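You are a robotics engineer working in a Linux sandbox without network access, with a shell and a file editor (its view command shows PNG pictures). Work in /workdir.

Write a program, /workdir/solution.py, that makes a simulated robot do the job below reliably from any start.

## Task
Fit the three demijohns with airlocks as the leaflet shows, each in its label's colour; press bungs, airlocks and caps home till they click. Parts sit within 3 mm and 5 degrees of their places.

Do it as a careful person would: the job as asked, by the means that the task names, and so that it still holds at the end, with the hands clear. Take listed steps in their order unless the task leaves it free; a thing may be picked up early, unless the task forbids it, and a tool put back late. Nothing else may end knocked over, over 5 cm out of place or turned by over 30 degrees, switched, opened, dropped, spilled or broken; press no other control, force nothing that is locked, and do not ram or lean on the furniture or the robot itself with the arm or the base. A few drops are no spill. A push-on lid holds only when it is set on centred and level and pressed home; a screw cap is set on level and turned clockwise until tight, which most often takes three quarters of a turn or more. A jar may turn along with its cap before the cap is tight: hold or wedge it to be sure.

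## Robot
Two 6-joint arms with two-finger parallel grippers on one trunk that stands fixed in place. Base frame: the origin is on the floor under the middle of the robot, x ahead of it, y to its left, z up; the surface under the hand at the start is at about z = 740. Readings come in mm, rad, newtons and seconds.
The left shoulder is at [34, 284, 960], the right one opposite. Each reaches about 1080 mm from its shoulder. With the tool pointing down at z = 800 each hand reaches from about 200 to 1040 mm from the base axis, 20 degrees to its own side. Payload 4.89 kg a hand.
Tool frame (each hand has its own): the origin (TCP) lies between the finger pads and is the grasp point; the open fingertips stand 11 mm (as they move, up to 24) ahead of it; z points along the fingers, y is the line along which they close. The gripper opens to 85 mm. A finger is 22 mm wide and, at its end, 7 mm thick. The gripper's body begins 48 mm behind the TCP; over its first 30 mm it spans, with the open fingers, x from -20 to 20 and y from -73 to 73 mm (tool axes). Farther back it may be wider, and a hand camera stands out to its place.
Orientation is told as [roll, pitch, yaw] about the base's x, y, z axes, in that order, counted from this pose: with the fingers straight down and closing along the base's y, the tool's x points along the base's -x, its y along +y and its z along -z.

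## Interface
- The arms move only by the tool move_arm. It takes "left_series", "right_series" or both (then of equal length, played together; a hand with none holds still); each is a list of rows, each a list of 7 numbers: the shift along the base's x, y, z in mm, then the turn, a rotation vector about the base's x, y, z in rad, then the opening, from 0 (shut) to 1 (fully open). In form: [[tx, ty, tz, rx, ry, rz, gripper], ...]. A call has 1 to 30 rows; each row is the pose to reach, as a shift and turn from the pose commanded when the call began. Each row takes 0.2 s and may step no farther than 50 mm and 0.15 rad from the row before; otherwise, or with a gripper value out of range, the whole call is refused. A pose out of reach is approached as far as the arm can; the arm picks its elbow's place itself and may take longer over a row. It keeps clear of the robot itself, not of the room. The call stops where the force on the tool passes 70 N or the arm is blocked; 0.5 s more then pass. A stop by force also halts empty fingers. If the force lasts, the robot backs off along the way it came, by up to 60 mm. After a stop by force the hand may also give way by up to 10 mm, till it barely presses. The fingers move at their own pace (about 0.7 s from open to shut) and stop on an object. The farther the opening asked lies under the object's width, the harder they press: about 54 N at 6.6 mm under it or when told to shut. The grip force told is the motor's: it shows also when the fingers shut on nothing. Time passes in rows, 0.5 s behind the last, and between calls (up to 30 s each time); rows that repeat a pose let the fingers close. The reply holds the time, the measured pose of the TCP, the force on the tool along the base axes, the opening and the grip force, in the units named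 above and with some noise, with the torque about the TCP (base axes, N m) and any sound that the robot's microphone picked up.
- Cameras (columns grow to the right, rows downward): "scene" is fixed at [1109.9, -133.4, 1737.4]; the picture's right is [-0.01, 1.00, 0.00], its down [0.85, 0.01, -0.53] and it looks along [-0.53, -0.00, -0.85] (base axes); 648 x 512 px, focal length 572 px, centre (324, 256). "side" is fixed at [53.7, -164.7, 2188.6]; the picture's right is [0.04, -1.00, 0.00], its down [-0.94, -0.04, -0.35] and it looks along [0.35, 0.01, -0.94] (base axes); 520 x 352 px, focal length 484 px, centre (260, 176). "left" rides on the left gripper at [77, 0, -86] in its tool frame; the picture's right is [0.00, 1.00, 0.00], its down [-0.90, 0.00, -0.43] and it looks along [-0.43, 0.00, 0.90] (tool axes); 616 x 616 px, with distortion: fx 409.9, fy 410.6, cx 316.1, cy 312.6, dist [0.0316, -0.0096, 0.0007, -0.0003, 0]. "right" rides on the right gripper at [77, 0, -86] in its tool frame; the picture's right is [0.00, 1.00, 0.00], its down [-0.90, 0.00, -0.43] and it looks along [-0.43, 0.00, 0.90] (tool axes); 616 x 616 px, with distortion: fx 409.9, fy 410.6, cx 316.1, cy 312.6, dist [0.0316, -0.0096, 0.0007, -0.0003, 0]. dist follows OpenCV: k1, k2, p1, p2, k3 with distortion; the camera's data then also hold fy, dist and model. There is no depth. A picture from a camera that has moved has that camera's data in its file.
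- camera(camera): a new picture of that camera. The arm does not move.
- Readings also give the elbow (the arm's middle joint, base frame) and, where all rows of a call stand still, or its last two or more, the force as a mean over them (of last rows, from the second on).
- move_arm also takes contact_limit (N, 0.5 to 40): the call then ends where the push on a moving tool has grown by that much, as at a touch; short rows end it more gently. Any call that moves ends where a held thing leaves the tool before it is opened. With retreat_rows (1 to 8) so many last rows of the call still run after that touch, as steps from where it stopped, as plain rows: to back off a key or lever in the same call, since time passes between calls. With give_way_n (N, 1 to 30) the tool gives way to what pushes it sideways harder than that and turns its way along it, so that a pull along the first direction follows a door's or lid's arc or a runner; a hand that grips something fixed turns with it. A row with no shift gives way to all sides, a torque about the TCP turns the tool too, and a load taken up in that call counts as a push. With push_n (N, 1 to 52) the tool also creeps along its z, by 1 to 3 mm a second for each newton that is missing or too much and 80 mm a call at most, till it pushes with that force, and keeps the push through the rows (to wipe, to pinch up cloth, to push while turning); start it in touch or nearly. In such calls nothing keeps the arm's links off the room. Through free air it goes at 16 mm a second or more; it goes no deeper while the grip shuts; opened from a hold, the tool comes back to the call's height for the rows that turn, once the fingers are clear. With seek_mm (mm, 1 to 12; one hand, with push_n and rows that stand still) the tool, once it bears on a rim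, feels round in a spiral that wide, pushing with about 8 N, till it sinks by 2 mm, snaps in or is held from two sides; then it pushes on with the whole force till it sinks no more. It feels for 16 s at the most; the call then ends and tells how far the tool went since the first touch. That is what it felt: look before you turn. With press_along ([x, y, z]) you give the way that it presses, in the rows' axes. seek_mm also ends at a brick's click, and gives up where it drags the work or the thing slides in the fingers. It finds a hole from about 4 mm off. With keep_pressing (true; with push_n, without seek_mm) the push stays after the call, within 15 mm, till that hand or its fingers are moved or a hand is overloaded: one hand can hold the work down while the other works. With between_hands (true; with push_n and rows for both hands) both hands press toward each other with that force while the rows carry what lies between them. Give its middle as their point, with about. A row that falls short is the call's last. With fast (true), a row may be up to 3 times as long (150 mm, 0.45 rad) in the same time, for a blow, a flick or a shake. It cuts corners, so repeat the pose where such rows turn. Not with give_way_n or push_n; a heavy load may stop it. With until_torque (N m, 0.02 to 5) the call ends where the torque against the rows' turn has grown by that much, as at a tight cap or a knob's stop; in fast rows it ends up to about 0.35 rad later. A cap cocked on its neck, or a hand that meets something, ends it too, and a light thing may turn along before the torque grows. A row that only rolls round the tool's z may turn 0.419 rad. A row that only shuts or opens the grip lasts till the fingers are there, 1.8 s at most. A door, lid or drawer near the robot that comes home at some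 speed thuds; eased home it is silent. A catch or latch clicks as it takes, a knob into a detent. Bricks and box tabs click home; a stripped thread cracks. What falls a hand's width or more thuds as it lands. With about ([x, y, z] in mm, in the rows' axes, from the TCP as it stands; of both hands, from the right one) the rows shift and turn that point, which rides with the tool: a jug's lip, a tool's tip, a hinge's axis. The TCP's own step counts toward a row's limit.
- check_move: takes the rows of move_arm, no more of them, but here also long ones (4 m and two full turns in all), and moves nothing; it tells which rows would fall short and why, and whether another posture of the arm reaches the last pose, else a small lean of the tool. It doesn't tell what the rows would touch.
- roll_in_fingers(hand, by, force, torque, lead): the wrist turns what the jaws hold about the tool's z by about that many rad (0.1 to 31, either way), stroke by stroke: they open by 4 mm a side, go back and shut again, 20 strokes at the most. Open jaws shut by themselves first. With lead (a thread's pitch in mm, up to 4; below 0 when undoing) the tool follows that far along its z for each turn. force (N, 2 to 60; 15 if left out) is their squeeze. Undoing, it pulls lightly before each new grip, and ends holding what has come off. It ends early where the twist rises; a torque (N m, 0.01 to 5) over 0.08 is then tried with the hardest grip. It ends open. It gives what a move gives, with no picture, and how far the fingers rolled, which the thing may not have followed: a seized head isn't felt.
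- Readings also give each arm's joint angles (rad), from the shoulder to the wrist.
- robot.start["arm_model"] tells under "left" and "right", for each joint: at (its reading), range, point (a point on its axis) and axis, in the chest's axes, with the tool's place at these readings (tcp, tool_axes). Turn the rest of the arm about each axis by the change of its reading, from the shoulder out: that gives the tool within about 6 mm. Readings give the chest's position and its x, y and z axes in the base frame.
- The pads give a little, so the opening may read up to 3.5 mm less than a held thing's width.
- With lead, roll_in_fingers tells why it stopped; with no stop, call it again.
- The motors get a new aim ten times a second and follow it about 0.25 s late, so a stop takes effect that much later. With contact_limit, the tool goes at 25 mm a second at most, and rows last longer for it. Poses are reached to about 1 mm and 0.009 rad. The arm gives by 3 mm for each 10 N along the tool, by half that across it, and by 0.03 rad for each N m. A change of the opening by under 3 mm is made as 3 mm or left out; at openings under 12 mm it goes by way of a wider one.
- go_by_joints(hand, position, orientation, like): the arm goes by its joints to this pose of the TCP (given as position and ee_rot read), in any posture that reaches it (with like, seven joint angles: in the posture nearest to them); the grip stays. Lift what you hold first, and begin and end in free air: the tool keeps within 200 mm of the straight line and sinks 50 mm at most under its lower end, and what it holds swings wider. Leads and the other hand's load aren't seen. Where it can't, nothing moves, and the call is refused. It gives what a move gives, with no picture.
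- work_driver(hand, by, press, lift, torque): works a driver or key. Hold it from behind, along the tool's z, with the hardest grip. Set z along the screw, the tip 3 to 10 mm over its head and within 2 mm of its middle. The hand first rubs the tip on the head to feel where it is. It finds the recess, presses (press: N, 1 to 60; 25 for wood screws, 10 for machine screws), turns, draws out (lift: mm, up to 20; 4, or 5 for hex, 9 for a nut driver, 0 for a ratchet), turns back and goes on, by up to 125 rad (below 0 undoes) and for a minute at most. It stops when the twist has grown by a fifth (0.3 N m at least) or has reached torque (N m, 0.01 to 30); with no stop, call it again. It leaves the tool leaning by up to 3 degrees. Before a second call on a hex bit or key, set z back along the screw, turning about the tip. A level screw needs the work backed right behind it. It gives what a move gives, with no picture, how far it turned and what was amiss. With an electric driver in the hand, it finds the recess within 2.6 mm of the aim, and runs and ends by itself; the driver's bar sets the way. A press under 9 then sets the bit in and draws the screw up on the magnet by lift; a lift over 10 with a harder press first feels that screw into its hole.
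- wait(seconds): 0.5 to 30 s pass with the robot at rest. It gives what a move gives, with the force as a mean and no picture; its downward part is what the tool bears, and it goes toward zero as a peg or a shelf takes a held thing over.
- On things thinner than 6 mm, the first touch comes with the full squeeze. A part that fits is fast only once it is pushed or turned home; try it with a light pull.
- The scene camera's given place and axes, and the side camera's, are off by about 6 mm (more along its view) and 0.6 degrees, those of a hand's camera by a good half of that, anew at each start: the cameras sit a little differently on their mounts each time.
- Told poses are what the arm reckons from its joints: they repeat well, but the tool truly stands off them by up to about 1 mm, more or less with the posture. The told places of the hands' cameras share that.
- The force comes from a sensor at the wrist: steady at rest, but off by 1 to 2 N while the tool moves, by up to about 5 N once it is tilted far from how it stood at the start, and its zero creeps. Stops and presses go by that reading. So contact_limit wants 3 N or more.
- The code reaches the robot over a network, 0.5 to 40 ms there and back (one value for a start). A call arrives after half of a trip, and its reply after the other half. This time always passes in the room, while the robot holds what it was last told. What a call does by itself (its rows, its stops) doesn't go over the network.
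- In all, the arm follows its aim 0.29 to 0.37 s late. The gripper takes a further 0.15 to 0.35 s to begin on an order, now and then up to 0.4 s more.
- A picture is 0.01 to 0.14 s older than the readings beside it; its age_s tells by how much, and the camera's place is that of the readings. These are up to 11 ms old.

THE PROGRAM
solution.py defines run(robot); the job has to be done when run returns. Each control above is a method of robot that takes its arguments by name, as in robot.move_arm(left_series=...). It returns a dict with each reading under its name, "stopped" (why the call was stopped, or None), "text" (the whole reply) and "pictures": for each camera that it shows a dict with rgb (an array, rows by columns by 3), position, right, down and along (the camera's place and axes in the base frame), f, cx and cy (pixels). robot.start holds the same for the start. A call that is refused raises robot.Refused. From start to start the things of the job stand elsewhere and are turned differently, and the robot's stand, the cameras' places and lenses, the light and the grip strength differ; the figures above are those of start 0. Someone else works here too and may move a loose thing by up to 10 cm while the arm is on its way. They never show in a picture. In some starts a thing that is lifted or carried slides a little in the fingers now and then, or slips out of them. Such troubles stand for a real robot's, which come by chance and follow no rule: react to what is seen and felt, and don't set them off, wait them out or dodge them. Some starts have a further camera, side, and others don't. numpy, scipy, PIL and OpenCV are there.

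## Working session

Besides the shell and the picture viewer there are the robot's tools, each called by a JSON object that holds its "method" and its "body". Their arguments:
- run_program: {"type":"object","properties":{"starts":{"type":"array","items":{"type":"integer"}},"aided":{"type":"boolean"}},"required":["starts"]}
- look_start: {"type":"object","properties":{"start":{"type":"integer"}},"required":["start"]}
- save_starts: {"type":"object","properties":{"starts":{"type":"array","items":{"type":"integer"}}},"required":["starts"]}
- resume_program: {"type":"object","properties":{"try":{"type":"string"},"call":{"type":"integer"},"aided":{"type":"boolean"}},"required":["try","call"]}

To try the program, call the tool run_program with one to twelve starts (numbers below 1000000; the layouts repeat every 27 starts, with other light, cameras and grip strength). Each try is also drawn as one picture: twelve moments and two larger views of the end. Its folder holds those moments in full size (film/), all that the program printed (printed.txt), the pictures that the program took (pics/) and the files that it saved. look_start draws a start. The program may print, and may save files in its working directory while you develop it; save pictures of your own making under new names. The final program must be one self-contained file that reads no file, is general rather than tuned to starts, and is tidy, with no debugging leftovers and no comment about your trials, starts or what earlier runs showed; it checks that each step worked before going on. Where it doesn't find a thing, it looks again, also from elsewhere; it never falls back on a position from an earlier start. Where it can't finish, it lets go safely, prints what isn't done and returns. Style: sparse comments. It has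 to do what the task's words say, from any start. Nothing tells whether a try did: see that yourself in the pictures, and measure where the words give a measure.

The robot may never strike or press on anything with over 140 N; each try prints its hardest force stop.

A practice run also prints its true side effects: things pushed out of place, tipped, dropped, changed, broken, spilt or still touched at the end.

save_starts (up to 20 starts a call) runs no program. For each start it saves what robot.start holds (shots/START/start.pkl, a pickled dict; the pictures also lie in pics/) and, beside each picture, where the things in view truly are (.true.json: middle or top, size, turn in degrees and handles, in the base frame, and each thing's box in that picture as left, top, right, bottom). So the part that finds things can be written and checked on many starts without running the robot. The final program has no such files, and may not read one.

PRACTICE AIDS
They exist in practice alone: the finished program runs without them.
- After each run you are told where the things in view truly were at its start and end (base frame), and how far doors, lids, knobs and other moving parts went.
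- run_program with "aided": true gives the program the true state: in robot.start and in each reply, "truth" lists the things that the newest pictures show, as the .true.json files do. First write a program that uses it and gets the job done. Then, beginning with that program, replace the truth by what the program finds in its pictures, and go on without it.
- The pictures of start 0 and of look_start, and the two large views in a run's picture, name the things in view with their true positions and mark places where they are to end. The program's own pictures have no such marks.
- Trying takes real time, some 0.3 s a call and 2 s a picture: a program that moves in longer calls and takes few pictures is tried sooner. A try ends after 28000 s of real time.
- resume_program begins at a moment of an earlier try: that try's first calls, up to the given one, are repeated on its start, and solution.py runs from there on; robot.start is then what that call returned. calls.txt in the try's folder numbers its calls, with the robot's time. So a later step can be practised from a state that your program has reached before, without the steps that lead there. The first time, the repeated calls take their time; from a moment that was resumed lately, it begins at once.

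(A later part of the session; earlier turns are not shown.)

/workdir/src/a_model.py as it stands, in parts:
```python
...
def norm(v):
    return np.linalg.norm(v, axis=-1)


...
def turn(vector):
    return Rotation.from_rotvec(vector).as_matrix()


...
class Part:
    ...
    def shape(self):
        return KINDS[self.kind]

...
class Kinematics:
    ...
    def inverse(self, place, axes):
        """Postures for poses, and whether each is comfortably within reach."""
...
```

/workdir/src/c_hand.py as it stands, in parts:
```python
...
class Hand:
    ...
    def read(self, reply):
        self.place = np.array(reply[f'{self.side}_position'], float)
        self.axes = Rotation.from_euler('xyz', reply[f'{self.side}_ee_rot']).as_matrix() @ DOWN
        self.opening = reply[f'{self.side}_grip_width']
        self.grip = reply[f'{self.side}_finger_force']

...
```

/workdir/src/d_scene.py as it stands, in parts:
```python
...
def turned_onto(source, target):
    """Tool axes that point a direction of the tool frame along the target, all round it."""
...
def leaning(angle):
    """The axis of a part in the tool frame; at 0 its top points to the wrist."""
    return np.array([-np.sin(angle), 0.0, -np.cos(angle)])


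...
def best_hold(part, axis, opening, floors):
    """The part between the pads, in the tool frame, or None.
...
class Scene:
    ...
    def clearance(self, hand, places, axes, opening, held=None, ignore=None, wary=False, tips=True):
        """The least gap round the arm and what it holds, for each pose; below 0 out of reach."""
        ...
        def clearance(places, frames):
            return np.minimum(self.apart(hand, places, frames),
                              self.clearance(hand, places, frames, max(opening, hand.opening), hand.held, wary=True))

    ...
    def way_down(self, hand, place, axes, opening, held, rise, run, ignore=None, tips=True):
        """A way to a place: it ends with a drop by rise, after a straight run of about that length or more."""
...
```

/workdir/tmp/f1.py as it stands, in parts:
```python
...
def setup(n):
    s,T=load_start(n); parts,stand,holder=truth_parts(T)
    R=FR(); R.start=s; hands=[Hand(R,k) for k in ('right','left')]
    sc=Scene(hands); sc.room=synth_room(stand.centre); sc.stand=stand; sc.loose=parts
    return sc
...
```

View /workdir/tmp/a.jpg

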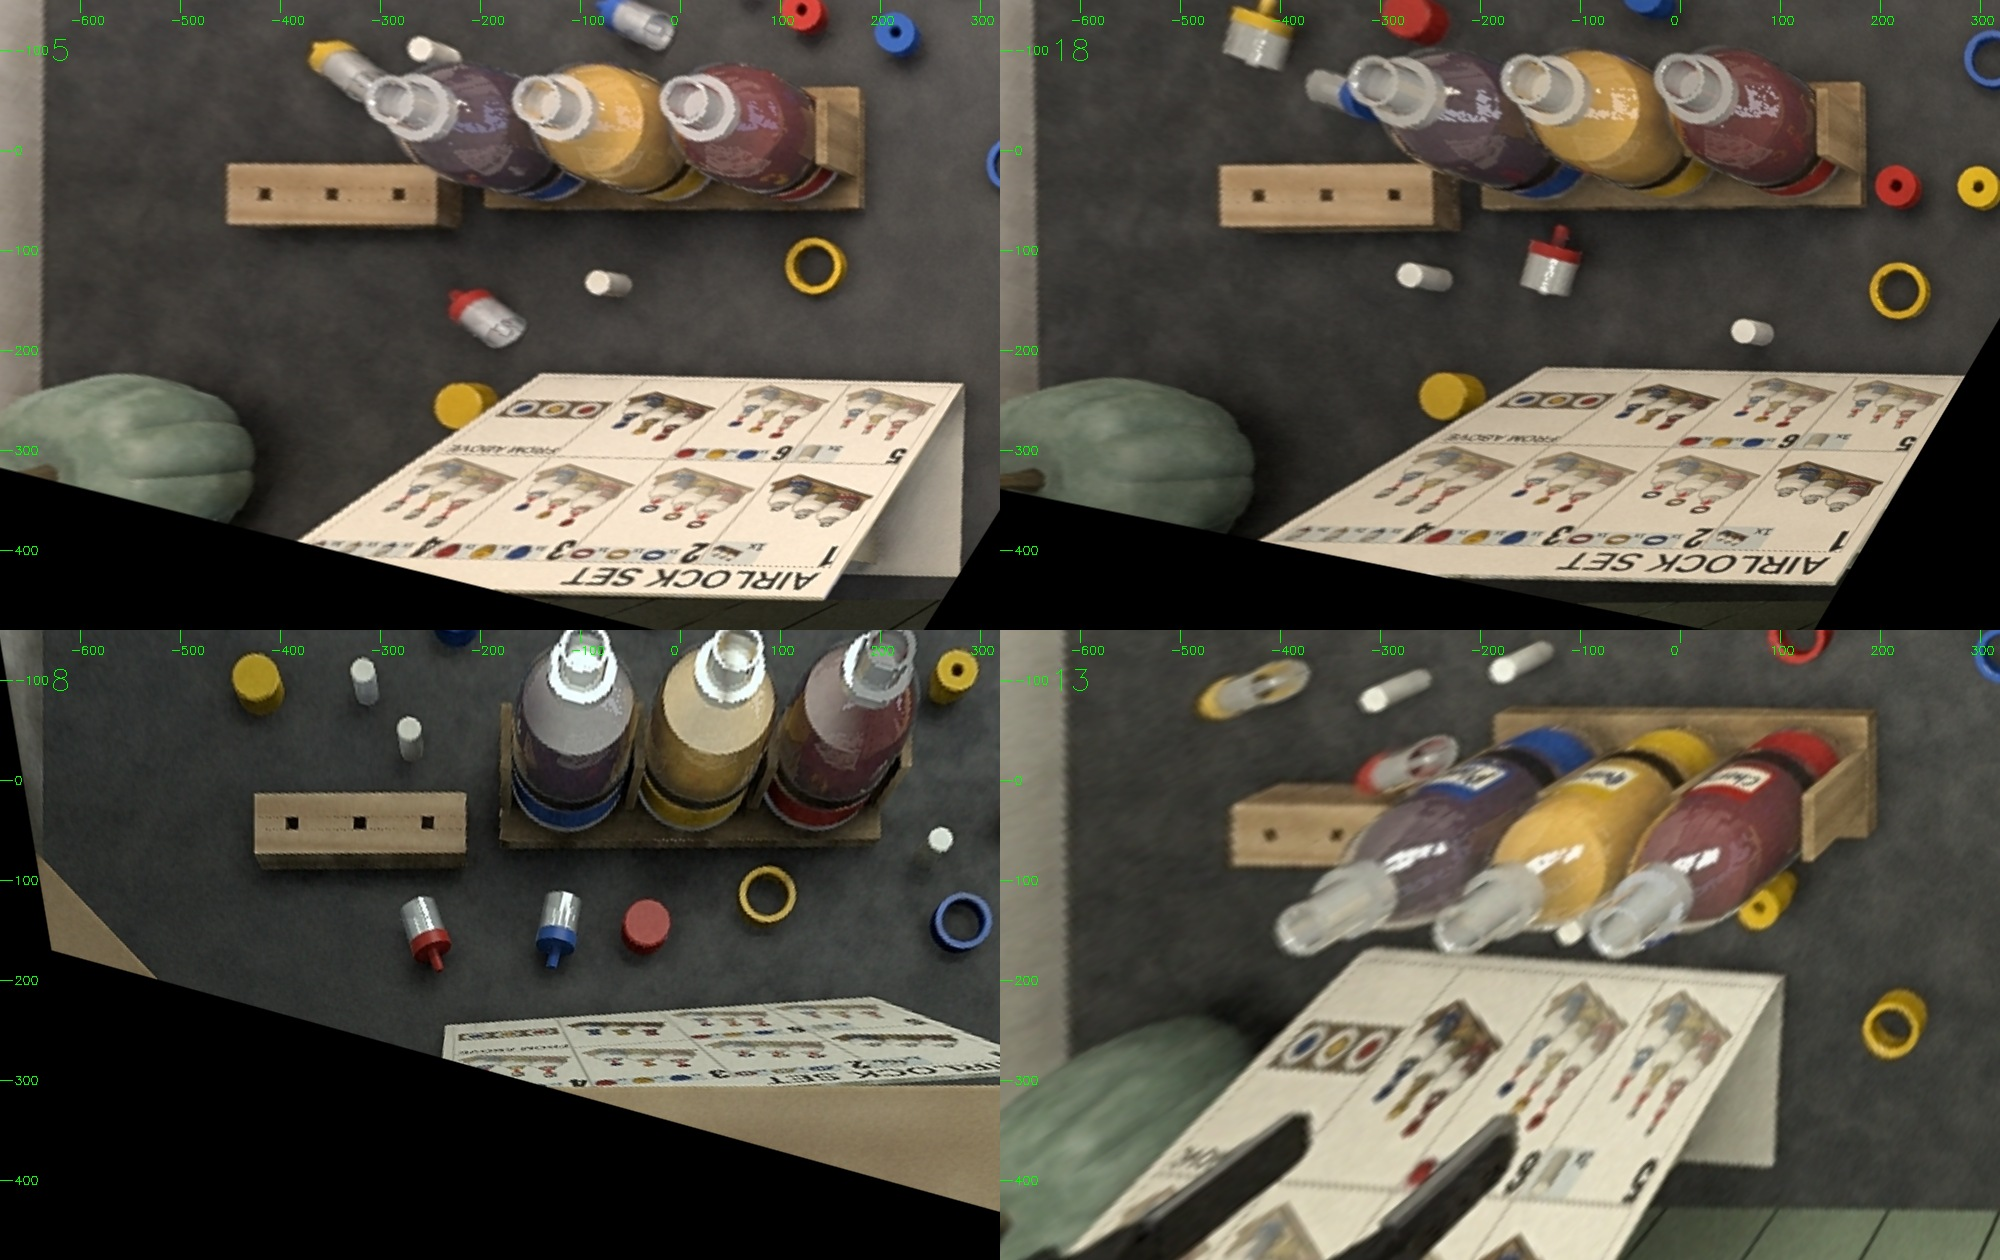

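```bash
cd /workdir; cat > tmp/f3.py <<'EOF'
__name__='x'
exec(open('/workdir/tmp/f1.py').read())
for n,name in ((8,'yellow collar'),(13,'red airlock')):
    sc=setup(n); part=[p for p in sc.loose if str(p)==name][0]; print(n,part.centre,part.axis,[(str(q),(q.centre-part.centre)[:2]) for q in sc.loose if 0<norm(q.centre-part.centre)<130])
    R=[]
    for hand in sc.hands:
        for lean in np.radians(np.arange(-180,180,5)):
            axis=leaning(lean); F=turned_onto(axis,part.axis); F=np.concatenate([turn(part.axis*d)@F for d in np.radians([0,5,10])]); F=F[F[:,2,2]<-0.62]
            op=2*part.shape.radius+8; H=[];K={}
            for f in F:
                k=tuple(np.round(f[2],2))
                if k not in K: K[k]=best_hold(part,axis,op,[(-f[2],part.centre[2]-TABLE-1.5)])
                if K[k]: H.append((part.centre-f@K[k].centre,f,K[k]))
            if not H: continue
            g=sc.clearance(hand,np.array([h[0] for h in H]),np.array([h[1] for h in H]),op,ignore=part)
            for i in np.argsort(-g)[:2]:
                if g[i]>-3:
                    w=sc.way_down(hand,H[i][0],H[i][1],op,H[i][2],35,70,part)
                    R.append((round(g[i],1),hand.side,round(np.degrees(lean)),H[i][1][:,2],H[i][1][:,0],bool(w),hand.arm.inverse(H[i][0],H[i][1])[0][2].round(2)))
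    for r in sorted(R,key=lambda r:-r[0])[:9]: print('  ',r)
EOF
python tmp/f3.py
```

```text
8 [932. -64. 746.] [0. 0. 1.] [('red cap', array([  31., -119.]))]
   (np.float64(6.8), 'right', -10, array([ 0.16,  0.07, -0.98]), array([0.89, 0.42, 0.17]), True, np.float64(0.48))
   (np.float64(3.5), 'right', -20, array([ 0.06,  0.34, -0.94]), array([0.16, 0.93, 0.34]), True, np.float64(0.51))
   (np.float64(3.5), 'right', -15, array([ 0.02,  0.26, -0.97]), array([0.08, 0.96, 0.26]), False, np.float64(0.33))
   (np.float64(3.5), 'right', 15, array([ 0.02,  0.26, -0.97]), array([-0.08, -0.96, -0.26]), False, np.float64(0.33))
   (np.float64(3.5), 'right', 20, array([ 0.06,  0.34, -0.94]), array([-0.16, -0.93, -0.34]), True, np.float64(0.51))
   (np.float64(2.9), 'right', -25, array([ 0.11,  0.41, -0.91]), array([0.23, 0.88, 0.42]), False, np.float64(0.65))
   (np.float64(2.9), 'right', 25, array([ 0.11,  0.41, -0.91]), array([-0.23, -0.88, -0.42]), False, np.float64(0.65))
   (np.float64(2.7), 'right', -20, array([ 0.03,  0.34, -0.94]), array([0.08, 0.94, 0.34]), False, np.float64(0.44))
   (np.float64(2.7), 'right', 20, array([ 0.03,  0.34, -0.94]), array([-0.08, -0.94, -0.34]), False, np.float64(0.44))
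13 [ 709. -360.  759.] [-0.31  0.95 -0.  ] [('white float', array([-73.,  -9.]))]
   (np.float64(5.1), 'right', 45, array([ 0.5 , -0.58, -0.64]), array([-0.07, -0.76,  0.64]), True, np.float64(1.94))
   (np.float64(5.1), 'left', 45, array([ 0.5 , -0.58, -0.64]), array([-0.07, -0.76,  0.64]), True, np.float64(0.87))
   (np.float64(3.6), 'right', -115, array([ 0.23,  0.52, -0.82]), array([-0.45,  0.81,  0.38]), True, np.float64(1.91))
   (np.float64(3.6), 'right', 115, array([ 0.23,  0.52, -0.82]), array([ 0.45, -0.81, -0.38]), True, np.float64(1.91))
   (np.float64(2.5), 'right', -135, array([ 0.07,  0.76, -0.64]), array([-0.5 ,  0.58,  0.64]), False, np.float64(1.7))
   (np.float64(2.5), 'right', -130, array([ 0.11,  0.71, -0.69]), array([-0.5 ,  0.64,  0.58]), False, np.float64(1.76))
   (np.float64(2.5), 'right', -125, array([ 0.15,  0.65, -0.74]), array([-0.48,  0.7 ,  0.52]), False, np.float64(1.82))
   (np.float64(2.5), 'right', -120, array([ 0.19,  0.59, -0.78]), array([-0.47,  0.76,  0.45]), False, np.float64(1.86))
   (np.float64(2.5), 'right', -115, array([ 0.16,  0.5 , -0.85]), array([-0.42,  0.82,  0.4 ]), False, np.float64(1.86))
```

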